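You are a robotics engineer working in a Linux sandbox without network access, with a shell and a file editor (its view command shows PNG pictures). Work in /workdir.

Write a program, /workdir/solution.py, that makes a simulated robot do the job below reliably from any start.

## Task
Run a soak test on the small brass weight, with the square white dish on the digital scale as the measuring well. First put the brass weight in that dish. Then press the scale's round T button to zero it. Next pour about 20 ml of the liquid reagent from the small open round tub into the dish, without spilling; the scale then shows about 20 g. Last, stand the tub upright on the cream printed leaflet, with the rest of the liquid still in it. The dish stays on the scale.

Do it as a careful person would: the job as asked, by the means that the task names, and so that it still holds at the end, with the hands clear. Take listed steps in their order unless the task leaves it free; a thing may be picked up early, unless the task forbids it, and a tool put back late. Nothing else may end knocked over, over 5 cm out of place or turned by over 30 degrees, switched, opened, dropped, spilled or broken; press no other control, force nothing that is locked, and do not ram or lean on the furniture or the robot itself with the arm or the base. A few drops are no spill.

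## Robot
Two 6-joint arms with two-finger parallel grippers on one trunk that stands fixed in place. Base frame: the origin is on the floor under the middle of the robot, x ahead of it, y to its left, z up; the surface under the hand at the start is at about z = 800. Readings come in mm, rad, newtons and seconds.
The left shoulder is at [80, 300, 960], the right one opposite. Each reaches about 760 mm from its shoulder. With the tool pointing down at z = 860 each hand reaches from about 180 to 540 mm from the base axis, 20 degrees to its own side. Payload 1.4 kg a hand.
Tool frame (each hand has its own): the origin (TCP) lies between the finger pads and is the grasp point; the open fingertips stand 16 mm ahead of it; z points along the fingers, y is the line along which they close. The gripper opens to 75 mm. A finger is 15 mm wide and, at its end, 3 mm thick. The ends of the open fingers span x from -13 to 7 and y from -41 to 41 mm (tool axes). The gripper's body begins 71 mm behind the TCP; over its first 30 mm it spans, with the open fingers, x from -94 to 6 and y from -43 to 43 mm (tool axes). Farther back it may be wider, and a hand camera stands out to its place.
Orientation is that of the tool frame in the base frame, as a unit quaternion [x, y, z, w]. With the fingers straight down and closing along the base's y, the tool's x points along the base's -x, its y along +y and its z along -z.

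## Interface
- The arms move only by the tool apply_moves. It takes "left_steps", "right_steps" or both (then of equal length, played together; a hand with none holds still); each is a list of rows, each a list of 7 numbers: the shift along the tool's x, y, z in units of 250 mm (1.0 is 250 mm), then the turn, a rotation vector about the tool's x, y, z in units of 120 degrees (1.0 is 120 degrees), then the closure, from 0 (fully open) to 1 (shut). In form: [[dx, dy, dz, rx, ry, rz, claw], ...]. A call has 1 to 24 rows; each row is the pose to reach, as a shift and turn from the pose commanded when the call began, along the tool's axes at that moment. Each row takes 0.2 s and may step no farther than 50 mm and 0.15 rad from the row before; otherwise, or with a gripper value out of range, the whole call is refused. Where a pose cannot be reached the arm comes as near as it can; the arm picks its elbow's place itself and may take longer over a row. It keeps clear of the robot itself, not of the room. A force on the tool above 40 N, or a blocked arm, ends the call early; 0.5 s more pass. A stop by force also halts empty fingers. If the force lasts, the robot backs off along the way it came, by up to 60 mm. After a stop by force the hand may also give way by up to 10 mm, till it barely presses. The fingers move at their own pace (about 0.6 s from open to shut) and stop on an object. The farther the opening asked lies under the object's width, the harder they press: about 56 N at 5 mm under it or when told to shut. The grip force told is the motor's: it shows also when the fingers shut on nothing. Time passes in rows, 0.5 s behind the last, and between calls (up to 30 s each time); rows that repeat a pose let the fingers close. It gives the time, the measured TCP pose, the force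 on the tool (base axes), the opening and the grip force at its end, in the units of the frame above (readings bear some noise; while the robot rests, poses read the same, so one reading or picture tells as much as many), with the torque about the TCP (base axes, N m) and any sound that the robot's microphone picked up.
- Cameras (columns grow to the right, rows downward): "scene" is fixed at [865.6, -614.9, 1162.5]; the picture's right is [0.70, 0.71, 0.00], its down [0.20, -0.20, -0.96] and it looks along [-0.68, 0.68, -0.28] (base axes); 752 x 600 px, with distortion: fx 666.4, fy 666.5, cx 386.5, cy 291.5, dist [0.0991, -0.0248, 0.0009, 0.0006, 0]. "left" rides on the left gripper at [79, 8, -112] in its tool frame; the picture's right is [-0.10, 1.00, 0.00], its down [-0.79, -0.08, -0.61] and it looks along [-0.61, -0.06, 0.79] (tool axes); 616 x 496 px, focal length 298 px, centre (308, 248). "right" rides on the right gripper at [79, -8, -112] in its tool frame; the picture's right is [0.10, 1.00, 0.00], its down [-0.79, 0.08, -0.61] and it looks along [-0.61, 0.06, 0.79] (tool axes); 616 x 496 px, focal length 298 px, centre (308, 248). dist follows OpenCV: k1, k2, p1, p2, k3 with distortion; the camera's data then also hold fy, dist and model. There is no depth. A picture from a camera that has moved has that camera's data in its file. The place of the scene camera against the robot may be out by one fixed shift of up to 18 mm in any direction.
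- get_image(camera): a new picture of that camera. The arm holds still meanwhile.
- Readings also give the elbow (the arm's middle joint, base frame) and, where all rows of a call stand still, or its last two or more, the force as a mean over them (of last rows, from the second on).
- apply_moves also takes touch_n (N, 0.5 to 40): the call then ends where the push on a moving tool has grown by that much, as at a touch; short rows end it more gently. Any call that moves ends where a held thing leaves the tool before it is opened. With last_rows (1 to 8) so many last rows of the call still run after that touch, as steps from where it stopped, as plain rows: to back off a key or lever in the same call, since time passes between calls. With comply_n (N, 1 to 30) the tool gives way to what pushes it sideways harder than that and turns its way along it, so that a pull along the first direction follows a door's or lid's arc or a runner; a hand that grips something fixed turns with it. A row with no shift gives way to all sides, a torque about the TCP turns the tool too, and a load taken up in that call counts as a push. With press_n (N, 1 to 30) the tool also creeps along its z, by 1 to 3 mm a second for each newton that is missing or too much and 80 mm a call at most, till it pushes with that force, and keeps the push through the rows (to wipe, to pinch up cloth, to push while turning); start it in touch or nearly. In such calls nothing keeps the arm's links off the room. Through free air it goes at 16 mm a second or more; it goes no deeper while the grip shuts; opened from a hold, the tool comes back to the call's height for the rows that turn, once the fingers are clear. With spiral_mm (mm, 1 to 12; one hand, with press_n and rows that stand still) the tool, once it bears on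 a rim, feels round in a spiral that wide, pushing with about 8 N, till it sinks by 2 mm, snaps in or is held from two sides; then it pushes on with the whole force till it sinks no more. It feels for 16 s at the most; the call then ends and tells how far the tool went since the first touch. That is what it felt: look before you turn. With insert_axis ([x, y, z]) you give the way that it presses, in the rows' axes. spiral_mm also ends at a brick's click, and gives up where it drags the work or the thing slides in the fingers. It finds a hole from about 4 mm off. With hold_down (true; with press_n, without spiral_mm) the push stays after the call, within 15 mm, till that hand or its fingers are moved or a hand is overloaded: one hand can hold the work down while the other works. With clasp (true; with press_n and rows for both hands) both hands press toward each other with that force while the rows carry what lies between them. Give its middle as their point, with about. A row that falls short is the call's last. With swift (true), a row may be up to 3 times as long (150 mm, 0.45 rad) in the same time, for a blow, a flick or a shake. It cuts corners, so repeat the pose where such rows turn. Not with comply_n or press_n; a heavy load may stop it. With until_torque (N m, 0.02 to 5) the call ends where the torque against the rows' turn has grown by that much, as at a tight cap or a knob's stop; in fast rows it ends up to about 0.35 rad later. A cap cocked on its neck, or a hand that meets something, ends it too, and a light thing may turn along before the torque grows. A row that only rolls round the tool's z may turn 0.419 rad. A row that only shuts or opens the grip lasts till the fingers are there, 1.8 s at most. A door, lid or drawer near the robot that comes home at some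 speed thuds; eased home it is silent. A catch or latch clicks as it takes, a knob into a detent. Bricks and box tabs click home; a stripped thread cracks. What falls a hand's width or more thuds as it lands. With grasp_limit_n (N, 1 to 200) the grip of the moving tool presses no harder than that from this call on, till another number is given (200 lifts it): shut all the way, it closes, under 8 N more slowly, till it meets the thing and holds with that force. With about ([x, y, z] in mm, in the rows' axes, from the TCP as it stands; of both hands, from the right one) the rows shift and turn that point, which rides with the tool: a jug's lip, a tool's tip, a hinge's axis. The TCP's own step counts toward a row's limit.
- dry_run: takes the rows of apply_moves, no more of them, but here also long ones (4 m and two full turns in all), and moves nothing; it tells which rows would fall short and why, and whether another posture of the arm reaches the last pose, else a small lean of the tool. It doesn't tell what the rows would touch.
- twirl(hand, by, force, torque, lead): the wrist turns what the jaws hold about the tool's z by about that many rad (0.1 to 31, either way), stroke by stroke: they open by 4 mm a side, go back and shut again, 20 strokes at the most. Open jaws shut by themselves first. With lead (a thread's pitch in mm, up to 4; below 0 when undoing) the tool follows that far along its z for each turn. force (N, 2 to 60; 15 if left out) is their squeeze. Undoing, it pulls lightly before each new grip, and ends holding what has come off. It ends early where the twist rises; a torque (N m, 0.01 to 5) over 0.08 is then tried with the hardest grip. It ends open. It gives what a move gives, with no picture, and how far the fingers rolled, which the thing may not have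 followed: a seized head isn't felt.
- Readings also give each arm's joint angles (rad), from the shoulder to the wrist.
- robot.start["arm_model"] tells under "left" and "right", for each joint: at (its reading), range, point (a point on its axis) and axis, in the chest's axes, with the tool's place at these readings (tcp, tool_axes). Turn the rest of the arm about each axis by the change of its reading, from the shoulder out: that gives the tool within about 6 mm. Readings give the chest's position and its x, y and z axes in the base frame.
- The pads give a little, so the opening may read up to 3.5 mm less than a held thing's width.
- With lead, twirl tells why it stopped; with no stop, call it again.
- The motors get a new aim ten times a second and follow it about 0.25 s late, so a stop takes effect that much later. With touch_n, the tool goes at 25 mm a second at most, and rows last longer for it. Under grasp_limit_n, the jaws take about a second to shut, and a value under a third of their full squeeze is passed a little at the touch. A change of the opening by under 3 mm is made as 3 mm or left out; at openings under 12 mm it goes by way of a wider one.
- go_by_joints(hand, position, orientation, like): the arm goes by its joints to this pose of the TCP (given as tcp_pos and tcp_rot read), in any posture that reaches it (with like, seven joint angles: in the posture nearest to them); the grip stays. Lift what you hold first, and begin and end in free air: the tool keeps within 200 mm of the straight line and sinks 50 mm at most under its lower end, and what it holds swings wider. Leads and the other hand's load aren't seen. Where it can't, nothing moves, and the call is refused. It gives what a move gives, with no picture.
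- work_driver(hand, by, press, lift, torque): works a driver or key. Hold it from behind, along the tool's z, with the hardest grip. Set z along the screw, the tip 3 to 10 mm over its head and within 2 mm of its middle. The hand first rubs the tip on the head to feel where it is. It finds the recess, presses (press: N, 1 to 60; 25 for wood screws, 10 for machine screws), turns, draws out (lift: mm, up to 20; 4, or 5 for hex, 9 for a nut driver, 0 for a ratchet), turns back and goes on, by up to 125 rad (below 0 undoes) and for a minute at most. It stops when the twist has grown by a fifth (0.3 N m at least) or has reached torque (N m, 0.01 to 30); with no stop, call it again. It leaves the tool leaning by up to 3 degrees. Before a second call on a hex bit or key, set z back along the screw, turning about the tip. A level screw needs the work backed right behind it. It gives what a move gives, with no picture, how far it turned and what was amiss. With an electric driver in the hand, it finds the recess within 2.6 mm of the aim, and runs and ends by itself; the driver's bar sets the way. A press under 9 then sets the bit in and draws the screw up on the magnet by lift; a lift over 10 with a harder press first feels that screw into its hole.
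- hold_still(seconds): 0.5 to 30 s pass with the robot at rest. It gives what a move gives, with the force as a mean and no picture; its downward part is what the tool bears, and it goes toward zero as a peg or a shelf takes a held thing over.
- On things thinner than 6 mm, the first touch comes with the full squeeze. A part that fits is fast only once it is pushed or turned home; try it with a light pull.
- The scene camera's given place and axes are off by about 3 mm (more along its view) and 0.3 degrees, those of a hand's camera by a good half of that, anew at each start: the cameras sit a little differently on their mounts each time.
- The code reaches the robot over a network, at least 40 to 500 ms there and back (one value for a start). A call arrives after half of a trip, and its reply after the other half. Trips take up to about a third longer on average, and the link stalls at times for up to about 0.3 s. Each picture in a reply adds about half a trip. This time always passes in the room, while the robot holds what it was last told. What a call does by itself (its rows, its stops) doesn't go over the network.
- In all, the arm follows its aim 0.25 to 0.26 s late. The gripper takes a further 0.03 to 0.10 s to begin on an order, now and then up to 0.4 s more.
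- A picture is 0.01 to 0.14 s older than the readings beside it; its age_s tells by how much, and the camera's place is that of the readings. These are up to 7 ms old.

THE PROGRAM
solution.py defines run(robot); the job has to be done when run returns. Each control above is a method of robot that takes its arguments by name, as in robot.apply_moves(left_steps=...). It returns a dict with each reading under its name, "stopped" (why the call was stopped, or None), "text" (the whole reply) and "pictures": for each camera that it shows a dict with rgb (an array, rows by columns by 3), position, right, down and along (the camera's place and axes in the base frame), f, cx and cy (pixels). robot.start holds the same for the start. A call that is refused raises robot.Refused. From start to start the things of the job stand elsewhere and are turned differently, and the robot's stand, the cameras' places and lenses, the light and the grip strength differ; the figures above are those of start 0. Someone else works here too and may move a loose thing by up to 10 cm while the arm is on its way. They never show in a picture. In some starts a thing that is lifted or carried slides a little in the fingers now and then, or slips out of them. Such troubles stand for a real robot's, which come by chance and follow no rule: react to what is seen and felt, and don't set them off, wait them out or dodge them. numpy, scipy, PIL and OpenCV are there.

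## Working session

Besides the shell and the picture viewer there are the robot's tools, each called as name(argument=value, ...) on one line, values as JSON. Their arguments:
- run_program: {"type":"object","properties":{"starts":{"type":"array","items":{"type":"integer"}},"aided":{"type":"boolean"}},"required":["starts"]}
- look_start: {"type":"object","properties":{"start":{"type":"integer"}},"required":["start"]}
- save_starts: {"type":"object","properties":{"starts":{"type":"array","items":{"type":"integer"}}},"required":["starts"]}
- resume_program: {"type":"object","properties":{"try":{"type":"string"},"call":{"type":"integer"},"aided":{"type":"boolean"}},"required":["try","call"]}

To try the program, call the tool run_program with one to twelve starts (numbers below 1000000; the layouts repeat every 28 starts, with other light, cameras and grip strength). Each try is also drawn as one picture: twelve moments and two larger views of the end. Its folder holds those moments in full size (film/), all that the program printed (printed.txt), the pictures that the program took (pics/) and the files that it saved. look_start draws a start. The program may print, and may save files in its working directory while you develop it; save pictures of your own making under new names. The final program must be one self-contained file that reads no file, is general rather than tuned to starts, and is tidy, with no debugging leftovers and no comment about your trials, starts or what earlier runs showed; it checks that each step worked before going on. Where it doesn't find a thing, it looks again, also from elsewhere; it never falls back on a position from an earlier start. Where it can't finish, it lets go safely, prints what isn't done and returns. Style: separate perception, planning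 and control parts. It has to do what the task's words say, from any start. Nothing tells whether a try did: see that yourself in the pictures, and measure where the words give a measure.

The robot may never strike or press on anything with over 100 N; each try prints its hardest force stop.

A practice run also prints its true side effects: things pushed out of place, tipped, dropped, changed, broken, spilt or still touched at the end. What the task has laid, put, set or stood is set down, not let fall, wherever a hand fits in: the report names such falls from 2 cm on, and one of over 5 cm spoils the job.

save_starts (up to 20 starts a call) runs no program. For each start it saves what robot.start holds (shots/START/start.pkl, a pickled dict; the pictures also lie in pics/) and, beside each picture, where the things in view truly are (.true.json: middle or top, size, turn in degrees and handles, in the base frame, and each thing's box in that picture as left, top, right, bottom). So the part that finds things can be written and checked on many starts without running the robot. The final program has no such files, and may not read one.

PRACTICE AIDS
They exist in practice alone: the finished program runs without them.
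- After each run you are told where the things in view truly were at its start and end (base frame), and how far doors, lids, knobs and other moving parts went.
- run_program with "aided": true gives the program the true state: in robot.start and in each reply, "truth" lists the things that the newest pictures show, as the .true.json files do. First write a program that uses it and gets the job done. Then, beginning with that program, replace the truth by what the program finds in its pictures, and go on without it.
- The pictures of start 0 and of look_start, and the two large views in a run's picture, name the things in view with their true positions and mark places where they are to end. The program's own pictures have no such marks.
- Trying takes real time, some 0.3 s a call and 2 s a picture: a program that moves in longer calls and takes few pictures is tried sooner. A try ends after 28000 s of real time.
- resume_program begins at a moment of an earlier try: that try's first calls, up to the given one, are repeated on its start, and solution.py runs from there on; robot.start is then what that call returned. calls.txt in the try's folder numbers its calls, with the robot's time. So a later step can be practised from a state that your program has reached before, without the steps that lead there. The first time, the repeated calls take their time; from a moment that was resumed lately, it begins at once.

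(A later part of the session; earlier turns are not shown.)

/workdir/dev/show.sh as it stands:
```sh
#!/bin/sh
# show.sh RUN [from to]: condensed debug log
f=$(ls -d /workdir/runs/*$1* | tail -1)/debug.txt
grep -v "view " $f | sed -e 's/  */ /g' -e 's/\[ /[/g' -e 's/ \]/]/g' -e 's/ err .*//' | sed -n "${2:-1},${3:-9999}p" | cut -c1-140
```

run_program(starts=[224,225,226,227,228,229,230,231,232,233,234,235])

```text
start 224: the program ran to its end; ended at 266 s after 219 calls; force stops 0; side effects: none; picture: runs/019_start224/film.png
truly, at the start (base frame, mm): brass ballast weight middle [263.0, -362.0, 807.0], turned 31.0 degrees; parts dish middle [470.0, -150.0, 829.0], turned 0.0 degrees; kitchen scale tare button middle [505.0, -236.0, 819.0], slid to -0.0 (shut 0.0, open 2.0); ballast tub middle [402.0, 62.0, 829.0], turned 85.0 degrees; instruction leaflet middle [590.0, 90.0, 800.0], its own corners [[478.0, 154.0, 800.0], [493.0, 4.0, 800.0], [702.0, 26.0, 800.0], [687.0, 176.0, 800.0]], 100% lying open; kitchen scale middle [450.0, -150.0, 809.0], turned 0.0 degrees; pod motor middle [564.0, -464.0, 823.0], turned 0.0 degrees; toothed track middle [560.0, -465.0, 802.0], slid to -0.0 (shut -130.0, open 140.0); tail lead middle [684.0, -446.0, 804.0]; sponge middle [690.0, 560.0, 876.0]; release card middle [780.0, 200.0, 800.0], turned 8.0 degrees; sticky tab middle [783.0, 178.0, 801.0], turned 8.0 degrees; rocker arm middle [760.0, -560.0, 840.0], turned to -0.0 degrees (shut 0.0, open 35.0)
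truly, at the end (base frame, mm): brass ballast weight middle [459.0, -153.0, 829.0], turned 49.0 degrees; parts dish middle [471.0, -152.0, 829.0], turned 0.0 degrees; kitchen scale tare button middle [505.0, -236.0, 819.0], slid to -0.0 (shut 0.0, open 2.0); ballast tub middle [596.0, 88.0, 829.0], turned 98.0 degrees; instruction leaflet middle [592.0, 89.0, 800.0], its own corners [[480.0, 153.0, 800.0], [495.0, 4.0, 800.0], [704.0, 26.0, 800.0], [688.0, 175.0, 800.0]], 100% lying open; kitchen scale middle [450.0, -150.0, 809.0], turned 0.0 degrees; pod motor middle [564.0, -464.0, 823.0], turned 0.0 degrees; toothed track middle [560.0, -465.0, 802.0], slid to -0.0 (shut -130.0, open 140.0)
truly, parts that move: kitchen scale tare button slides from 0 (shut) to 2 (open) mm: -0 at the start, -0 to 2 on the way, -0 at the end; toothed track slides from -130 (shut) to 140 (open) mm: -0 at the start, -0 to -0 on the way, -0 at the end; rocker arm turns from 0 (shut) to 35 (open) degrees: -0 at the start, -0 to -0 on the way, -0 at the end; pod power switch slides from 0 (shut) to 6 (open) mm: 0 at the start, 0 to 0 on the way, 0 at the end; tail left key slides from 0 (shut) to 2 (open) mm: -0 at the start, -0 to -0 on the way, -0 at the end; battery lid turns from 0 (shut) to 105 (open) degrees: -0 at the start, -0 to -0 on the way, -0 at the end; tail right key slides from 0 (shut) to 2 (open) mm: -0 at the start, -0 to -0 on the way, -0 at the end; channel switch slides from 0 (shut) to 8 (open) mm: 8 at the start, 8 to 8 on the way, 8 at the end
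Done; the scale shows 21 g.

start 225: the program ran to its end; ended at 248 s after 189 calls; force stops 0; side effects: none; picture: runs/019_start225/film.png
truly, at the start (base frame, mm): brass ballast weight middle [587.0, -299.0, 807.0], turned 60.0 degrees; parts dish middle [570.0, -150.0, 829.0], turned 0.0 degrees; kitchen scale tare button middle [605.0, -236.0, 819.0], slid to -0.0 (shut 0.0, open 2.0); ballast tub middle [512.0, 133.0, 829.0], turned 14.0 degrees; instruction leaflet middle [690.0, 90.0, 800.0], its own corners [[578.0, 154.0, 800.0], [593.0, 4.0, 800.0], [802.0, 26.0, 800.0], [787.0, 176.0, 800.0]], 100% lying open; pod motor middle [664.0, -464.0, 823.0], turned 0.0 degrees; toothed track middle [660.0, -465.0, 802.0], slid to -0.0 (shut -130.0, open 140.0)
truly, at the end (base frame, mm): brass ballast weight middle [559.0, -152.0, 829.0], turned 32.0 degrees; parts dish middle [570.0, -150.0, 829.0], turned 0.0 degrees; kitchen scale tare button middle [605.0, -236.0, 819.0], slid to -0.0 (shut 0.0, open 2.0); ballast tub middle [696.0, 88.0, 829.0], turned 16.0 degrees; instruction leaflet middle [692.0, 89.0, 800.0], its own corners [[580.0, 153.0, 800.0], [595.0, 4.0, 800.0], [804.0, 26.0, 800.0], [788.0, 175.0, 800.0]], 100% lying open; kitchen scale middle [550.0, -150.0, 809.0], turned 0.0 degrees; pod motor middle [664.0, -464.0, 823.0], turned 0.0 degrees
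truly, parts that move: kitchen scale tare button slides from 0 (shut) to 2 (open) mm: -0 at the start, -0 to 2 on the way, -0 at the end; toothed track slides from -130 (shut) to 140 (open) mm: -0 at the start, -0 to -0 on the way, -0 at the end; tail left key slides from 0 (shut) to 2 (open) mm: -0 at the start, -0 to -0 on the way, -0 at the end; tail right key slides from 0 (shut) to 2 (open) mm: -0 at the start, -0 to -0 on the way, -0 at the end; battery lid turns from 0 (shut) to 105 (open) degrees: -0 at the start, -0 to -0 on the way, -0 at the end; climb key slides from 0 (shut) to 2 (open) mm: -0 at the start, -0 to -0 on the way, -0 at the end; dive key slides from 0 (shut) to 2 (open) mm: -0 at the start, -0 to -0 on the way, -0 at the end; battery lid catch slides from 0 (shut) to 7 (open) mm: 0 at the start, 0 to 0 on the way, 0 at the end
Trying to put the weight in the dish: the weight is not where it was.
Trying to put the weight in the dish: the right arm does not reach that far.
Trying to put the weight in the dish: the right arm does not reach that far.
Done; the scale shows 20 g.

start 226: the program ran to its end; ended at 222 s after 178 calls; force stops 0; side effects: none; picture: runs/019_start226/film.png
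truly, at the start (base frame, mm): brass ballast weight middle [328.0, -285.0, 807.0], turned -95.0 degrees; parts dish middle [470.0, -100.0, 829.0], turned 0.0 degrees; kitchen scale tare button middle [505.0, -186.0, 819.0], slid to -0.0 (shut 0.0, open 2.0); ballast tub middle [299.0, 137.0, 829.0], turned -68.0 degrees; instruction leaflet middle [590.0, 140.0, 800.0], its own corners [[478.0, 204.0, 800.0], [493.0, 54.0, 800.0], [702.0, 76.0, 800.0], [687.0, 226.0, 800.0]], 100% lying open; toothed track middle [560.0, -415.0, 802.0], slid to -0.0 (shut -130.0, open 140.0); kitchen scale middle [450.0, -100.0, 809.0], turned 0.0 degrees; release card middle [780.0, 250.0, 800.0], turned 8.0 degrees; sticky tab middle [783.0, 228.0, 801.0], turned 8.0 degrees; remote control middle [801.0, -330.0, 815.0], turned 0.0 degrees; rocker arm middle [760.0, -510.0, 840.0], turned to -0.0 degrees (shut 0.0, open 35.0); tail motor middle [760.0, -510.0, 813.0], turned 180.0 degrees
truly, at the end (base frame, mm): brass ballast weight middle [458.0, -104.0, 829.0], turned -71.0 degrees; parts dish middle [470.0, -100.0, 829.0], turned 0.0 degrees; kitchen scale tare button middle [505.0, -186.0, 819.0], slid to -0.0 (shut 0.0, open 2.0); ballast tub middle [597.0, 138.0, 829.0], turned -9.0 degrees; instruction leaflet middle [591.0, 140.0, 800.0], its own corners [[479.0, 203.0, 800.0], [494.0, 54.0, 800.0], [703.0, 76.0, 800.0], [688.0, 225.0, 800.0]], 100% lying open; pod motor middle [564.0, -414.0, 823.0], turned 0.0 degrees; toothed track middle [560.0, -415.0, 802.0], slid to -0.0 (shut -130.0, open 140.0); kitchen scale middle [450.0, -100.0, 809.0], turned 0.0 degrees; tail lead middle [684.0, -396.0, 804.0]
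truly, parts that move: kitchen scale tare button slides from 0 (shut) to 2 (open) mm: -0 at the start, -0 to 2 on the way, -0 at the end; toothed track slides from -130 (shut) to 140 (open) mm: -0 at the start, -0 to -0 on the way, -0 at the end; rocker arm turns from 0 (shut) to 35 (open) degrees: -0 at the start, -0 to -0 on the way, -0 at the end; tail left key slides from 0 (shut) to 2 (open) mm: -0 at the start, -0 to -0 on the way, -0 at the end; tail right key slides from 0 (shut) to 2 (open) mm: -0 at the start, -0 to -0 on the way, -0 at the end; climb key slides from 0 (shut) to 2 (open) mm: -0 at the start, -0 to -0 on the way, -0 at the end; channel switch slides from 0 (shut) to 8 (open) mm: 8 at the start, 8 to 8 on the way, 8 at the end; battery lid turns from 0 (shut) to 105 (open) degrees: -0 at the start, -0 to -0 on the way, -0 at the end
Done; the scale shows 20 g.

start 227: the program ran to its end; ended at 278 s after 198 calls; force stops 0; side effects: none; picture: runs/019_start227/film.png
truly, at the start (base frame, mm): brass ballast weight middle [500.0, -351.0, 807.0], turned 165.0 degrees; parts dish middle [520.0, -150.0, 829.0], turned 0.0 degrees; kitchen scale tare button middle [555.0, -236.0, 819.0], slid to -0.0 (shut 0.0, open 2.0); ballast tub middle [357.0, 37.0, 829.0], turned -23.0 degrees; instruction leaflet middle [640.0, 90.0, 800.0], its own corners [[528.0, 154.0, 800.0], [543.0, 4.0, 800.0], [752.0, 26.0, 800.0], [737.0, 176.0, 800.0]], 100% lying open; pod motor middle [614.0, -464.0, 823.0], turned 0.0 degrees; toothed track middle [610.0, -465.0, 802.0], slid to -0.0 (shut -130.0, open 140.0); sponge middle [740.0, 560.0, 876.0]; sticky tab middle [827.0, 222.0, 801.0], turned 8.0 degrees
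truly, at the end (base frame, mm): brass ballast weight middle [513.0, -152.0, 829.0], turned 138.0 degrees; parts dish middle [520.0, -150.0, 829.0], turned 0.0 degrees; kitchen scale tare button middle [555.0, -236.0, 819.0], slid to -0.0 (shut 0.0, open 2.0); ballast tub middle [645.0, 88.0, 829.0], turned -2.0 degrees; instruction leaflet middle [641.0, 90.0, 800.0], its own corners [[529.0, 153.0, 800.0], [545.0, 4.0, 800.0], [754.0, 26.0, 800.0], [738.0, 176.0, 800.0]], 100% lying open; kitchen scale middle [500.0, -150.0, 809.0], turned 0.0 degrees; pod motor middle [614.0, -464.0, 823.0], turned 0.0 degrees; toothed track middle [610.0, -465.0, 802.0], slid to -0.0 (shut -130.0, open 140.0)
truly, parts that move: kitchen scale tare button slides from 0 (shut) to 2 (open) mm: -0 at the start, -0 to 2 on the way, -0 at the end; toothed track slides from -130 (shut) to 140 (open) mm: -0 at the start, -0 to -0 on the way, -0 at the end; tail left key slides from 0 (shut) to 2 (open) mm: -0 at the start, -0 to -0 on the way, -0 at the end; tail right key slides from 0 (shut) to 2 (open) mm: -0 at the start, -0 to -0 on the way, -0 at the end; battery lid turns from 0 (shut) to 105 (open) degrees: -0 at the start, -0 to -0 on the way, -0 at the end; rocker arm turns from 0 (shut) to 35 (open) degrees: -0 at the start, -0 to -0 on the way, -0 at the end; pod power switch slides from 0 (shut) to 6 (open) mm: 0 at the start, 0 to 0 on the way, 0 at the end; climb key slides from 0 (shut) to 2 (open) mm: -0 at the start, -0 to -0 on the way, -0 at the end
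Trying to put the weight in the dish: the weight is not where it was.
Done; the scale shows 20 g.

start 228: the program ran to its end; ended at 319 s after 206 calls; force stops 0; side effects: none; picture: runs/019_start228/film.png
truly, at the start (base frame, mm): brass ballast weight middle [446.0, -242.0, 807.0], turned -88.0 degrees; parts dish middle [570.0, 0.0, 829.0], turned 0.0 degrees; kitchen scale tare button middle [605.0, -86.0, 819.0], slid to -0.0 (shut 0.0, open 2.0); ballast tub middle [352.0, 115.0, 829.0], turned -150.0 degrees; instruction leaflet middle [690.0, 240.0, 800.0], its own corners [[578.0, 304.0, 800.0], [593.0, 154.0, 800.0], [802.0, 176.0, 800.0], [787.0, 326.0, 800.0]], 100% lying open; toothed track middle [660.0, -315.0, 802.0], slid to -0.0 (shut -130.0, open 140.0); kitchen scale middle [550.0, 0.0, 809.0], turned 0.0 degrees; charger plug middle [610.0, -581.0, 805.0], turned 0.0 degrees
truly, at the end (base frame, mm): brass ballast weight middle [561.0, -4.0, 829.0], turned -67.0 degrees; parts dish middle [568.0, -1.0, 829.0], turned 0.0 degrees; kitchen scale tare button middle [605.0, -86.0, 819.0], slid to -0.0 (shut 0.0, open 2.0); ballast tub middle [696.0, 240.0, 829.0], turned -109.0 degrees; instruction leaflet middle [691.0, 240.0, 800.0], its own corners [[579.0, 303.0, 800.0], [595.0, 154.0, 800.0], [804.0, 177.0, 800.0], [788.0, 326.0, 800.0]], 100% lying open; pod motor middle [664.0, -314.0, 823.0], turned 0.0 degrees; toothed track middle [660.0, -315.0, 802.0], slid to -0.0 (shut -130.0, open 140.0)
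truly, parts that move: kitchen scale tare button slides from 0 (shut) to 2 (open) mm: -0 at the start, -0 to 2 on the way, -0 at the end; toothed track slides from -130 (shut) to 140 (open) mm: -0 at the start, -0 to -0 on the way, -0 at the end; tail left key slides from 0 (shut) to 2 (open) mm: -0 at the start, -0 to -0 on the way, -0 at the end; channel switch slides from 0 (shut) to 8 (open) mm: 8 at the start, 8 to 8 on the way, 8 at the end; tail right key slides from 0 (shut) to 2 (open) mm: -0 at the start, -0 to -0 on the way, -0 at the end; remote power switch slides from 0 (shut) to 8 (open) mm: 0 at the start, 0 to 0 on the way, 0 at the end; battery lid turns from 0 (shut) to 105 (open) degrees: -0 at the start, -0 to -0 on the way, -0 at the end; climb key slides from 0 (shut) to 2 (open) mm: -0 at the start, -0 to -0 on the way, -0 at the end
Done; the scale shows 20 g.

start 229: the program ran to its end; ended at 375 s after 273 calls; force stops 0; side effects: none; picture: runs/019_start229/film.png
truly, at the start (base frame, mm): brass ballast weight middle [271.0, -328.0, 807.0], turned 39.0 degrees; parts dish middle [520.0, -150.0, 829.0], turned 0.0 degrees; kitchen scale tare button middle [555.0, -236.0, 819.0], slid to -0.0 (shut 0.0, open 2.0); ballast tub middle [419.0, 114.0, 829.0], turned -8.0 degrees; instruction leaflet middle [640.0, 90.0, 800.0], its own corners [[528.0, 154.0, 800.0], [543.0, 4.0, 800.0], [752.0, 26.0, 800.0], [737.0, 176.0, 800.0]], 100% lying open; kitchen scale middle [500.0, -150.0, 809.0], turned 0.0 degrees; toothed track middle [610.0, -465.0, 802.0], slid to -0.0 (shut -130.0, open 140.0); tail lead middle [734.0, -446.0, 804.0]; sponge middle [740.0, 560.0, 876.0]; sticky tab middle [827.0, 222.0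, 801.0], turned 8.0 degrees
truly, at the end (base frame, mm): brass ballast weight middle [506.0, -149.0, 829.0], turned 25.0 degrees; parts dish middle [520.0, -150.0, 829.0], turned 0.0 degrees; kitchen scale tare button middle [555.0, -236.0, 819.0], slid to -0.0 (shut 0.0, open 2.0); ballast tub middle [646.0, 90.0, 829.0], turned 0.0 degrees; instruction leaflet middle [641.0, 90.0, 800.0], its own corners [[529.0, 153.0, 800.0], [545.0, 4.0, 800.0], [754.0, 26.0, 800.0], [738.0, 175.0, 800.0]], 100% lying open; kitchen scale middle [500.0, -150.0, 809.0], turned 0.0 degrees; pod motor middle [614.0, -464.0, 823.0], turned 0.0 degrees; toothed track middle [610.0, -465.0, 802.0], slid to -0.0 (shut -130.0, open 140.0)
truly, parts that move: kitchen scale tare button slides from 0 (shut) to 2 (open) mm: -0 at the start, -0 to 2 on the way, -0 at the end; toothed track slides from -130 (shut) to 140 (open) mm: -0 at the start, -0 to -0 on the way, -0 at the end; tail left key slides from 0 (shut) to 2 (open) mm: -0 at the start, -0 to -0 on the way, -0 at the end; pod power switch slides from 0 (shut) to 6 (open) mm: 0 at the start, 0 to 0 on the way, 0 at the end; tail right key slides from 0 (shut) to 2 (open) mm: -0 at the start, -0 to -0 on the way, -0 at the end; remote power switch slides from 0 (shut) to 8 (open) mm: 0 at the start, 0 to 0 on the way, 0 at the end; battery lid turns from 0 (shut) to 105 (open) degrees: -0 at the start, -0 to -0 on the way, -0 at the end; climb key slides from 0 (shut) to 2 (open) mm: -0 at the start, -0 to -0 on the way, -0 at the end
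Done; the scale shows 20 g.

start 230: the program ran to its end; ended at 240 s after 166 calls; force stops 0; side effects: none; picture: runs/019_start230/film.png
truly, at the start (base frame, mm): brass ballast weight middle [525.0, -421.0, 807.0], turned 127.0 degrees; parts dish middle [570.0, -150.0, 829.0], turned 0.0 degrees; kitchen scale tare button middle [605.0, -236.0, 819.0], slid to -0.0 (shut 0.0, open 2.0); ballast tub middle [503.0, 98.0, 829.0], turned -113.0 degrees; instruction leaflet middle [690.0, 90.0, 800.0], its own corners [[578.0, 154.0, 800.0], [593.0, 4.0, 800.0], [802.0, 26.0, 800.0], [787.0, 176.0, 800.0]], 100% lying open; pod power switch middle [657.0, -456.0, 843.0], slid to 0.0 (shut 0.0, open 6.0); pod motor middle [664.0, -464.0, 823.0], turned 0.0 degrees; toothed track middle [660.0, -465.0, 802.0], slid to -0.0 (shut -130.0, open 140.0)
truly, at the end (base frame, mm): brass ballast weight middle [559.0, -155.0, 829.0], turned 160.0 degrees; parts dish middle [569.0, -150.0, 829.0], turned 0.0 degrees; kitchen scale tare button middle [605.0, -236.0, 819.0], slid to -0.0 (shut 0.0, open 2.0); ballast tub middle [696.0, 88.0, 829.0], turned -100.0 degrees; instruction leaflet middle [691.0, 90.0, 800.0], its own corners [[578.0, 153.0, 800.0], [594.0, 4.0, 800.0], [803.0, 26.0, 800.0], [787.0, 175.0, 800.0]], 100% lying open; kitchen scale middle [550.0, -150.0, 809.0], turned 0.0 degrees; pod power switch middle [657.0, -456.0, 843.0], slid to 0.0 (shut 0.0, open 6.0); pod motor middle [664.0, -464.0, 823.0], turned 0.0 degrees
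truly, parts that move: kitchen scale tare button slides from 0 (shut) to 2 (open) mm: -0 at the start, -0 to 2 on the way, -0 at the end; pod power switch slides from 0 (shut) to 6 (open) mm: 0 at the start, 0 to 0 on the way, 0 at the end; toothed track slides from -130 (shut) to 140 (open) mm: -0 at the start, -0 to -0 on the way, -0 at the end; tail left key slides from 0 (shut) to 2 (open) mm: -0 at the start, -0 to -0 on the way, -0 at the end; tail right key slides from 0 (shut) to 2 (open) mm: -0 at the start, -0 to -0 on the way, -0 at the end; rocker arm turns from 0 (shut) to 35 (open) degrees: -0 at the start, -0 to -0 on the way, -0 at the end; battery lid turns from 0 (shut) to 105 (open) degrees: -0 at the start, -0 to -0 on the way, -0 at the end; battery lid catch slides from 0 (shut) to 7 (open) mm: 0 at the start, 0 to 0 on the way, 0 at the end
Trying to put the weight in the dish: the weight is not where it was.
Done; the scale shows 20 g.

start 231: the program ran to its end; ended at 224 s after 183 calls; force stops 0; side effects: none; picture: runs/019_start231/film.png
truly, at the start (base frame, mm): brass ballast weight middle [407.0, -377.0, 807.0], turned -169.0 degrees; parts dish middle [520.0, -150.0, 829.0], turned 0.0 degrees; kitchen scale tare button middle [555.0, -236.0, 819.0], slid to -0.0 (shut 0.0, open 2.0); ballast tub middle [391.0, 89.0, 829.0], turned -172.0 degrees; instruction leaflet middle [640.0, 90.0, 800.0], its own corners [[528.0, 154.0, 800.0], [543.0, 4.0, 800.0], [752.0, 26.0, 800.0], [737.0, 176.0, 800.0]], 100% lying open; kitchen scale middle [500.0, -150.0, 809.0], turned 0.0 degrees; pod motor middle [614.0, -464.0, 823.0], turned 0.0 degrees; toothed track middle [610.0, -465.0, 802.0], slid to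 -0.0 (shut -130.0, open 140.0); tail lead middle [734.0, -446.0, 804.0]; sponge middle [740.0, 560.0, 876.0]; sticky tab middle [827.0, 222.0, 801.0], turned 8.0 degrees
truly, at the end (base frame, mm): brass ballast weight middle [509.0, -153.0, 829.0], turned -139.0 degrees; parts dish middle [520.0, -150.0, 829.0], turned 0.0 degrees; kitchen scale tare button middle [555.0, -236.0, 819.0], slid to -0.0 (shut 0.0, open 2.0); ballast tub middle [645.0, 88.0, 829.0], turned -161.0 degrees; instruction leaflet middle [641.0, 90.0, 800.0], its own corners [[529.0, 153.0, 800.0], [545.0, 4.0, 800.0], [754.0, 26.0, 800.0], [738.0, 176.0, 800.0]], 100% lying open; kitchen scale middle [500.0, -150.0, 809.0], turned 0.0 degrees; pod motor middle [614.0, -464.0, 823.0], turned 0.0 degrees; toothed track middle [610.0, -465.0, 802.0], slid to -0.0 (shut -130.0, open 140.0)
truly, parts that move: kitchen scale tare button slides from 0 (shut) to 2 (open) mm: -0 at the start, -0 to 2 on the way, -0 at the end; toothed track slides from -130 (shut) to 140 (open) mm: -0 at the start, -0 to -0 on the way, -0 at the end; tail left key slides from 0 (shut) to 2 (open) mm: -0 at the start, -0 to -0 on the way, -0 at the end; rocker arm turns from 0 (shut) to 35 (open) degrees: -0 at the start, -0 to -0 on the way, -0 at the end; battery lid turns from 0 (shut) to 105 (open) degrees: -0 at the start, -0 to -0 on the way, -0 at the end; tail right key slides from 0 (shut) to 2 (open) mm: -0 at the start, -0 to -0 on the way, -0 at the end; channel switch slides from 0 (shut) to 8 (open) mm: 8 at the start, 8 to 8 on the way, 8 at the end; remote power switch slides from 0 (shut) to 8 (open) mm: 0 at the start, 0 to 0 on the way, 0 at the end
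Done; the scale shows 20 g.

start 232: the program ran to its end; ended at 258 s after 180 calls; force stops 0; side effects: none; picture: runs/019_start232/film.png
truly, at the start (base frame, mm): brass ballast weight middle [305.0, -176.0, 807.0], turned 27.0 degrees; parts dish middle [520.0, -50.0, 829.0], turned 0.0 degrees; kitchen scale tare button middle [555.0, -136.0, 819.0], slid to -0.0 (shut 0.0, open 2.0); ballast tub middle [313.0, 141.0, 829.0], turned 32.0 degrees; instruction leaflet middle [640.0, 190.0, 800.0], its own corners [[528.0, 254.0, 800.0], [543.0, 104.0, 800.0], [752.0, 126.0, 800.0], [737.0, 276.0, 800.0]], 100% lying open; pod power switch middle [607.0, -356.0, 843.0], slid to 0.0 (shut 0.0, open 6.0); pod motor middle [614.0, -364.0, 823.0], turned 0.0 degrees; toothed track middle [610.0, -365.0, 802.0], slid to -0.0 (shut -130.0, open 140.0); kitchen scale middle [500.0, -50.0, 809.0], turned 0.0 degrees; tail lead middle [734.0, -346.0, 804.0]; tail left key middle [808.0, -262.0, 831.0], slid to -0.0 (shut 0.0, open 2.0); tail right key middle [830.0, -262.0, 831.0], slid to -0.0 (shut 0.0, open 2.0); sticky tab middle [827.0, 322.0, 801.0], turned 8.0 degrees; release card middle [830.0, 300.0, 800.0], turned 8.0 degrees; rocker arm middle [810.0, -460.0, 840.0], turned to -0.0 degrees (shut 0.0, open 35.0); sticky tab middle [833.0, 278.0, 801.0], turned 8.0 degrees
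truly, at the end (base frame, mm): brass ballast weight middle [508.0, -58.0, 829.0], turned 29.0 degrees; parts dish middle [518.0, -51.0, 829.0], turned 0.0 degrees; kitchen scale tare button middle [555.0, -136.0, 819.0], slid to -0.0 (shut 0.0, open 2.0); ballast tub middle [648.0, 189.0, 829.0], turned 90.0 degrees; instruction leaflet middle [641.0, 190.0, 800.0], its own corners [[529.0, 254.0, 800.0], [544.0, 104.0, 800.0], [753.0, 126.0, 800.0], [738.0, 275.0, 800.0]], 100% lying open; pod power switch middle [607.0, -356.0, 843.0], slid to 0.0 (shut 0.0, open 6.0); pod motor middle [614.0, -364.0, 823.0], turned 0.0 degrees; toothed track middle [610.0, -365.0, 802.0], slid to -0.0 (shut -130.0, open 140.0); kitchen scale middle [500.0, -50.0, 809.0], turned 0.0 degrees; charger plug middle [560.0, -631.0, 805.0], turned 0.0 degrees
truly, parts that move: kitchen scale tare button slides from 0 (shut) to 2 (open) mm: -0 at the start, -0 to 2 on the way, -0 at the end; pod power switch slides from 0 (shut) to 6 (open) mm: 0 at the start, 0 to 0 on the way, 0 at the end; toothed track slides from -130 (shut) to 140 (open) mm: -0 at the start, -0 to -0 on the way, -0 at the end; tail left key slides from 0 (shut) to 2 (open) mm: -0 at the start, -0 to -0 on the way, -0 at the end; tail right key slides from 0 (shut) to 2 (open) mm: -0 at the start, -0 to -0 on the way, -0 at the end; rocker arm turns from 0 (shut) to 35 (open) degrees: -0 at the start, -0 to -0 on the way, -0 at the end; battery lid turns from 0 (shut) to 105 (open) degrees: -0 at the start, -0 to -0 on the way, -0 at the end; dive key slides from 0 (shut) to 2 (open) mm: -0 at the start, -0 to -0 on the way, -0 at the end
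Done; the scale shows 20 g.

start 233: the program ran to its end; ended at 262 s after 244 calls; force stops 0; side effects: none; picture: runs/019_start233/film.png
truly, at the start (base frame, mm): brass ballast weight middle [372.0, -176.0, 807.0], turned 129.0 degrees; parts dish middle [520.0, -50.0, 829.0], turned 0.0 degrees; kitchen scale tare button middle [555.0, -136.0, 819.0], slid to -0.0 (shut 0.0, open 2.0); ballast tub middle [301.0, 126.0, 829.0], turned 50.0 degrees; instruction leaflet middle [640.0, 190.0, 800.0], its own corners [[528.0, 254.0, 800.0], [543.0, 104.0, 800.0], [752.0, 126.0, 800.0], [737.0, 276.0, 800.0]], 100% lying open; toothed track middle [610.0, -365.0, 802.0], slid to -0.0 (shut -130.0, open 140.0); kitchen scale middle [500.0, -50.0, 809.0], turned 0.0 degrees; tail lead middle [734.0, -346.0, 804.0]; tail left key middle [808.0, -262.0, 831.0], slid to -0.0 (shut 0.0, open 2.0); tail right key middle [830.0, -262.0, 831.0], slid to -0.0 (shut 0.0, open 2.0); rocker arm middle [810.0, -460.0, 840.0], turned to -0.0 degrees (shut 0.0, open 35.0); release card middle [830.0, 300.0, 800.0], turned 8.0 degrees
truly, at the end (base frame, mm): brass ballast weight middle [508.0, -51.0, 829.0], turned 136.0 degrees; parts dish middle [519.0, -50.0, 829.0], turned 0.0 degrees; kitchen scale tare button middle [555.0, -136.0, 819.0], slid to -0.0 (shut 0.0, open 2.0); ballast tub middle [644.0, 188.0, 829.0], turned 99.0 degrees; instruction leaflet middle [641.0, 190.0, 800.0], its own corners [[528.0, 253.0, 800.0], [544.0, 104.0, 800.0], [753.0, 126.0, 800.0], [737.0, 276.0, 800.0]], 100% lying open; toothed track middle [610.0, -365.0, 802.0], slid to -0.0 (shut -130.0, open 140.0); kitchen scale middle [500.0, -50.0, 809.0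], turned 0.0 degrees
truly, parts that move: kitchen scale tare button slides from 0 (shut) to 2 (open) mm: -0 at the start, -0 to 2 on the way, -0 at the end; toothed track slides from -130 (shut) to 140 (open) mm: -0 at the start, -0 to -0 on the way, -0 at the end; tail left key slides from 0 (shut) to 2 (open) mm: -0 at the start, -0 to -0 on the way, -0 at the end; tail right key slides from 0 (shut) to 2 (open) mm: -0 at the start, -0 to -0 on the way, -0 at the end; rocker arm turns from 0 (shut) to 35 (open) degrees: -0 at the start, -0 to -0 on the way, -0 at the end; pod power switch slides from 0 (shut) to 6 (open) mm: 0 at the start, 0 to 0 on the way, 0 at the end; battery lid turns from 0 (shut) to 105 (open) degrees: -0 at the start, -0 to -0 on the way, -0 at the end; dive key slides from 0 (shut) to 2 (open) mm: -0 at the start, -0 to -0 on the way, -0 at the end
Done; the scale shows 20 g.

start 234: the program ran to its end; ended at 330 s after 196 calls; force stops 0; side effects: none; picture: runs/019_start234/film.png
truly, at the start (base frame, mm): brass ballast weight middle [298.0, -379.0, 807.0], turned -114.0 degrees; parts dish middle [470.0, -200.0, 829.0], turned 0.0 degrees; kitchen scale tare button middle [505.0, -286.0, 819.0], slid to -0.0 (shut 0.0, open 2.0); ballast tub middle [355.0, -19.0, 829.0], turned -45.0 degrees; instruction leaflet middle [590.0, 40.0, 800.0], its own corners [[478.0, 104.0, 800.0], [493.0, -46.0, 800.0], [702.0, -24.0, 800.0], [687.0, 126.0, 800.0]], 100% lying open; kitchen scale middle [450.0, -200.0, 809.0], turned 0.0 degrees; pod power switch middle [557.0, -506.0, 843.0], slid to 0.0 (shut 0.0, open 6.0); pod motor middle [564.0, -514.0, 823.0], turned 0.0 degrees; toothed track middle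 [560.0, -515.0, 802.0], slid to -0.0 (shut -130.0, open 140.0); tail lead middle [684.0, -496.0, 804.0]; sponge middle [690.0, 510.0, 876.0]; tail left key middle [758.0, -412.0, 831.0], slid to -0.0 (shut 0.0, open 2.0); tail right key middle [780.0, -412.0, 831.0], slid to -0.0 (shut 0.0, open 2.0); sticky tab middle [777.0, 172.0, 801.0], turned 8.0 degrees; remote power switch middle [797.0, -433.0, 832.0], slid to 0.0 (shut 0.0, open 8.0); release card middle [780.0, 150.0, 800.0], turned 8.0 degrees
truly, at the end (base frame, mm): brass ballast weight middle [459.0, -201.0, 829.0], turned -82.0 degrees; parts dish middle [470.0, -200.0, 829.0], turned 0.0 degrees; kitchen scale tare button middle [505.0, -286.0, 819.0], slid to -0.0 (shut 0.0, open 2.0); ballast tub middle [595.0, 38.0, 829.0], turned -20.0 degrees; instruction leaflet middle [591.0, 39.0, 800.0], its own corners [[479.0, 103.0, 800.0], [495.0, -46.0, 800.0], [704.0, -24.0, 800.0], [688.0, 125.0, 800.0]], 100% lying open; kitchen scale middle [450.0, -200.0, 809.0], turned 0.0 degrees; pod motor middle [564.0, -514.0, 823.0], turned 0.0 degrees; toothed track middle [560.0, -515.0, 802.0], slid to -0.0 (shut -130.0, open 140.0)
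truly, parts that move: kitchen scale tare button slides from 0 (shut) to 2 (open) mm: -0 at the start, -0 to 2 on the way, -0 at the end; pod power switch slides from 0 (shut) to 6 (open) mm: 0 at the start, 0 to 0 on the way, 0 at the end; toothed track slides from -130 (shut) to 140 (open) mm: -0 at the start, -0 to -0 on the way, -0 at the end; tail left key slides from 0 (shut) to 2 (open) mm: -0 at the start, -0 to -0 on the way, -0 at the end; tail right key slides from 0 (shut) to 2 (open) mm: -0 at the start, -0 to -0 on the way, -0 at the end; remote power switch slides from 0 (shut) to 8 (open) mm: 0 at the start, 0 to 0 on the way, 0 at the end; climb key slides from 0 (shut) to 2 (open) mm: -0 at the start, -0 to -0 on the way, -0 at the end; channel switch slides from 0 (shut) to 8 (open) mm: 8 at the start, 8 to 8 on the way, 8 at the end
Done; the scale shows 20 g.

start 235: the program ran to its end; ended at 249 s after 174 calls; force stops 0; side effects: none; picture: runs/019_start235/film.png
truly, at the start (base frame, mm): brass ballast weight middle [447.0, -339.0, 807.0], turned -140.0 degrees; parts dish middle [520.0, -150.0, 829.0], turned 0.0 degrees; kitchen scale tare button middle [555.0, -236.0, 819.0], slid to -0.0 (shut 0.0, open 2.0); ballast tub middle [377.0, 32.0, 829.0], turned -46.0 degrees; instruction leaflet middle [640.0, 90.0, 800.0], its own corners [[528.0, 154.0, 800.0], [543.0, 4.0, 800.0], [752.0, 26.0, 800.0], [737.0, 176.0, 800.0]], 100% lying open; kitchen scale middle [500.0, -150.0, 809.0], turned 0.0 degrees; toothed track middle [610.0, -465.0, 802.0], slid to -0.0 (shut -130.0, open 140.0); sponge middle [740.0, 560.0, 876.0]; sticky tab middle [827.0, 222.0, 801.0], turned 8.0 degrees
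truly, at the end (base frame, mm): brass ballast weight middle [511.0, -153.0, 829.0], turned -116.0 degrees; parts dish middle [520.0, -150.0, 829.0], turned 0.0 degrees; kitchen scale tare button middle [555.0, -236.0, 819.0], slid to -0.0 (shut 0.0, open 2.0); ballast tub middle [646.0, 89.0, 829.0], turned -26.0 degrees; instruction leaflet middle [642.0, 89.0, 800.0], its own corners [[529.0, 153.0, 800.0], [545.0, 4.0, 800.0], [754.0, 26.0, 800.0], [738.0, 175.0, 800.0]], 100% lying open; kitchen scale middle [500.0, -150.0, 809.0], turned 0.0 degrees; pod motor middle [614.0, -464.0, 823.0], turned 0.0 degrees; toothed track middle [610.0, -465.0, 802.0], slid to -0.0 (shut -130.0, open 140.0)
truly, parts that move: kitchen scale tare button slides from 0 (shut) to 2 (open) mm: -0 at the start, -0 to 2 on the way, -0 at the end; toothed track slides from -130 (shut) to 140 (open) mm: -0 at the start, -0 to -0 on the way, -0 at the end; tail left key slides from 0 (shut) to 2 (open) mm: -0 at the start, -0 to -0 on the way, -0 at the end; tail right key slides from 0 (shut) to 2 (open) mm: -0 at the start, -0 to -0 on the way, -0 at the end; battery lid turns from 0 (shut) to 105 (open) degrees: -0 at the start, -0 to -0 on the way, -0 at the end; rocker arm turns from 0 (shut) to 35 (open) degrees: -0 at the start, -0 to -0 on the way, -0 at the end; channel switch slides from 0 (shut) to 8 (open) mm: 8 at the start, 8 to 8 on the way, 8 at the end; remote power switch slides from 0 (shut) to 8 (open) mm: 0 at the start, 0 to 0 on the way, 0 at the end
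Done; the scale shows 20 g.
```

```bash
cd /workdir && ls runs | tail -13 | tr '\n' ' '; echo; dev/show.sh 019_start225 | grep -v "TEXT chest" | sed -n 16,100p; grep -m3 "FAILED\|out of reach" runs/019_start225/debug.txt | cut -c1-600
```

```text
018_start223 019_start224 019_start225 019_start226 019_start227 019_start228 019_start229 019_start230 019_start231 019_start232 019_start233 019_start234 019_start235 
 saw left dish 0.99/0.84 [568.4 -146.8]
 saw left leaflet 1.00/0.88 [686.9 92.6]
 saw left weight 1.00/1.00 [586.6 -297.]
16.1 move left [306.2 343.4 1050.] left [0.3 -0.1 3.6] [-0. -0.4 -0.] w 75.0 q3 1.64 F [0.7, -1.2, 1.8]
18.5 move right [506.4 -157.7 994.9] left [2.1 0.8 -5.6] [-0.2 0.5 0.2] w 75.0 q3 0.93 F [-6.6, -1.6, -3.2]
 saw right scale 0.99/0.75 [550. -147.9]
 saw right dish 1.00/1.00 [570.3 -147.9]
 saw right leaflet 1.00/0.81 [690. 91.2]
 saw right tub 0.96/0.92 [512.3 134.6]
21.2 move right [573.8 -290.3 929.4] left [-0.2 1.5 0.] [-0. -0.2 0.2] w 75.0 q3 0.80 F [-5.9, 0.9, -2.1]
 saw right scale 0.90/0.53 [550.8 -148.4]
 saw right dish 1.00/0.75 [570.9 -148.2]
 saw right leaflet 1.00/0.38 [690.7 91.6]
 saw right weight 1.00/1.00 [590.3 -297.7]
 weight hand right 20.0
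25.7 move right [586.1 -301.2 861.2] left [-1. -0.3 -1.5] [-0. 0.3 -0.2] w 40.0 q3 0.73 F [-4.4, 0.7, 0.2]
 saw right weight 1.00/1.00 [513.9 -298.3]
PRINT Trying to put the weight in the dish: the weight is not where it was.
 TEXT right hand out of reach, approached as far as the arm can: row 7 (row 7: joint 4 at its end (1 is at the shoulder); short by 10.0 mm a
 FAILED move [587.1 -300.9 932.7] pose [584. -300.9 904.4] read [584. -303.7 904.9] aim [584. -303.7 904.9] q [-0.03, 1.16, 0.32, 1.44, 1.32
PRINT Trying to put the weight in the dish: the right arm does not reach that far.
 TEXT right hand out of reach, approached as far as the arm can: row 3 (row 3: joint 4 at its end (1 is at the shoulder); short by 11.0 mm a
 FAILED move [584. -300.9 974.4] pose [581.2 -300.8 916.5] read [581.1 -303.5 916.9] aim [581.1 -303.5 916.9] q [-0.03, 1.15, 0.29, 1.47, 1.
PRINT Trying to put the weight in the dish: the right arm does not reach that far.
32.4 move right [306.2 -343.4 1050.] left [0. 0.9 2.] [0.1 0.7 -0.2] w 40.0 q3 1.62 F [1.8, -0.3, 0.9]
 saw scene scale 0.93/1.00 [555.1 -144.5]
 saw scene dish 1.00/1.00 [574.3 -144.8]
 saw scene leaflet 1.00/1.00 [691. 91.8]
 saw scene tub 0.79/1.00 [512.5 133.7]
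 saw scene weight 1.00/1.00 [515.6 -302.1]
35.6 move right [302.9 -344.1 1046.4] left [0.1 0.1 0.] [0. 0. 0.] w 40.0 q3 1.62 F [1.2, 0.6, 1.5]
36.6 move left [306.3 347.6 1044.9] left [0. 0. 0.1] [0. 0. 0.] w 75.0 q3 1.64 F [0.4, -0.9, 0.6]
38.8 move right [335.8 -210.4 1090.] left [-0.5 0.8 1.2] [0.3 -0.3 -0.1] w 40.0 q3 1.43 F [-1.3, -1.5, -0.9]
 saw right scale 1.00/0.91 [550.6 -148.7]
 saw right dish 1.00/1.00 [570.3 -149.2]
 saw right leaflet 0.98/0.64 [690.5 91.1]
 saw right tub 0.80/1.00 [512.3 133.5]
 saw right weight 1.00/1.00 [516. -301.7]
42.1 move left [335.8 210.4 1090.] left [-3.1 1.7 -0.3] [0.1 0.1 0.6] w 75.0 q3 1.42 F [-1.9, 1.7, -2.6]
 saw left scale 0.95/0.73 [549.4 -147.8]
 saw left dish 1.00/0.78 [568.8 -147.8]
 saw left leaflet 1.00/0.89 [687.1 91.7]
 saw left weight 1.00/1.00 [513.1 -300.2]
45.6 move left [306.2 343.4 1050.] left [0.5 -0.3 0.3] [-0.1 0.3 -0.3] w 75.0 q3 1.63 F [0.6, -1.2, 1.8]
48.1 move right [506.8 -158.5 994.9] left [1.5 0.9 -3.4] [0.1 0.4 0.4] w 40.0 q3 0.94 F [-5.5, -1.9, -2.8]
 saw right scale 0.94/0.75 [550.5 -148.4]
 saw right dish 1.00/1.00 [570.8 -148.5]
 saw right leaflet 1.00/0.72 [690.4 91.]
 saw right tub 0.96/0.89 [512.8 134.2]
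50.6 move right [500.3 -292.6 929.4] left [-1.6 -4.6 11.] [-0.2 -1.5 -0.3] w 40.0 q3 1.40 F [4.1, 0.3, 1.2]
 saw right scale 0.85/0.66 [550.8 -148.7]
 saw right dish 1.00/1.00 [570.9 -148.5]
 saw right leaflet 1.00/0.61 [690.7 91.3]
 saw right weight 1.00/1.00 [516.2 -300.1]
 weight hand right 20.0
54.6 move right [512. -303.6 861.2] left [-4. 3.3 -11.] [-0.1 1.2 0.3] w 40.0 q3 1.40 F [-5.3, 0.3, -0.3]
 saw right weight 1.00/1.00 [515.8 -300.]
56.2 move right [511.7 -303.5 830.2] left [-1.9 -0.8 -1.9] [-0.2 0.5 -0.2] w 40.0 q3 1.48 F [1.4, -0.1, 2.7]
 saw right weight 1.00/1.00 [515.5 -299.7]
57.4 move right [511.4 -303.2 826.2] left [1.4 -0.1 2.7] [0.1 -0.5 -0.2] w 40.0 q3 1.49 F [2.6, -0.8, 0.5]
58.6 move right [511.4 -303.2 826.2] left [2.6 -0.3 3.8] [0.2 -0.3 0.2] w 40.0 q3 1.50 F [6.1, -1.7, -0.8]
59.8 move right [511.4 -303.2 826.2] left [-0.3 -0.1 -1.3] [0.2 -0.3 0.2] w 40.0 q3 1.48 F [-4.3, -0.3, -1.7]
62.6 move right [511.6 -303.1 808.4] left [-3.8 0.1 -6.5] [-0.2 1.2 -0.2] w 40.0 q3 1.50 F [-2.8, 0.5, 2.9]
 lower [11.1 8.] left -1.5 [-0.3, -1.1, 1.4]
65.4 move right [515.2 -303.1 819.] left [1.6 -0.1 -0.5] [-0.1 -0.8 0.] w 40.0 q3 1.49 F [-2.3, 0.1, -1.0]
 saw right weight 1.00/1.00 [515.7 -299.3]
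 grip 9.5 23.1
70.3 move right [514.8 -303.2 842.6] left [3.2 -0.6 5.6] [-0.1 -0.7 -0.] w 9.5 q3 1.46 F [5.4, -0.1, -3.3]
71.8 move right [511.6 -302.6 867.] left [-0.6 0.9 0.1] [0.1 -0.1 0.2] w 9.5 q3 1.39 F [-2.1, 0.1, -2.9]
75.0 move right [557.8 -151.9 877.1] left [-2.6 0.7 -6.9] [0. 1.1 0.2] w 9.5 q3 0.91 F [-8.1, -2.8, -1.4]
 saw right scale 1.00/0.64 [550.6 -148.1]
 saw right dish 0.95/0.82 [570.7 -148.1]
76.4 move right [557.7 -151.9 877.1] left [1.5 -0.8 0.8] [-0. -0.5 0.1] w 9.5 q3 0.91 F [-4.5, -2.6, 0.5]
78.3 move right [557.7 -151.9 849.1] left [0.5 -1.2 -1.3] [-0.2 0.2 -0.2] w 9.5 q3 1.01 F [3.6, 0.6, 0.2]
80.5 move right [557.1 -150.7 831.7] left [-0.9 -0.6 -9.4] [-0. 0.2 0.] w 9.5 q3 1.04 F [5.6, 1.4, 7.2]
 lower [8.8] left -0.6 [5.3, 1.1, 2.5]
84.6 move right [543. -154.8 883.2] left [-1.3 -0.3 6.4] [0.1 -0.4 0.] w 23.5 q3 1.06 F [7.3, 2.5, 0.7]
86.0 move right [543.9 -144.7 929.4] left [2.9 3.5 8.4] [0.3 -1. 0.3] w 23.5 q3 0.92 F [-7.3, -3.4, -3.6]
 saw right scale 0.99/0.70 [550.6 -148.1]
 saw right dish 0.97/0.91 [570.7 -148.]
 saw right leaflet 1.00/0.72 [689.9 91.5]
 saw right weight 1.00/1.00 [560.8 -149.5]
89.7 move right [489.4 -158.9 994.9] left [-1.6 -3.1 -7.6] [-0.3 1. -0.1] w 0.0 q3 1.03 F [4.6, 0.6, 1.1]
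 saw right scale 0.97/0.77 [550.7 -148.4]
 saw right dish 1.00/1.00 [570.7 -148.1]
   TEXT right hand out of reach, approached as far as the arm can: row 7 (row 7: joint 4 at its end (1 is at the shoulder); short by 10.0 mm and 0.0 rad) | chest position: [0.0, 0.0, 960.0] | chest axes: [[1.0, 0.0, 0.0], [0.0, 1.0, 0.0], [0.0, 0.0, 1.0]]
   FAILED move [ 587.1 -300.9  932.7] pose [ 584.  -300.9  904.4] read [ 584.  -303.7  904.9] aim [ 584.  -303.7  904.9] q [-0.03, 1.16, 0.32, 1.44, 1.32, -0.75] clock: 28.0 | left_tcp_pos: [306.3, 347.4, 1045.1] | left_tcp_rot: [-0.077, 0.99, 0.01, 0.115] | left_force: [1.0, -1.5, 0.9] | left_ft_torque: [-0.04, 0.01, 0.06] | left_width: 75.0 | left_finger_force: 0.1 | left_joint angles: [-0.188, -0.093, 0.0, 1.637, 1.367, 1.566, -0.031] | left_elbow: [56.1, 299.0, 1222.9] | 
   TEXT right hand out of reach, approached as far as the arm can: row 3 (row 3: joint 4 at its end (1 is at the shoulder); short by 11.0 mm and 0.0 rad) | chest position: [0.0, 0.0, 960.0] | chest axes: [[1.0, 0.0, 0.0], [0.0, 1.0, 0.0], [0.0, 0.0, 1.0]]
```

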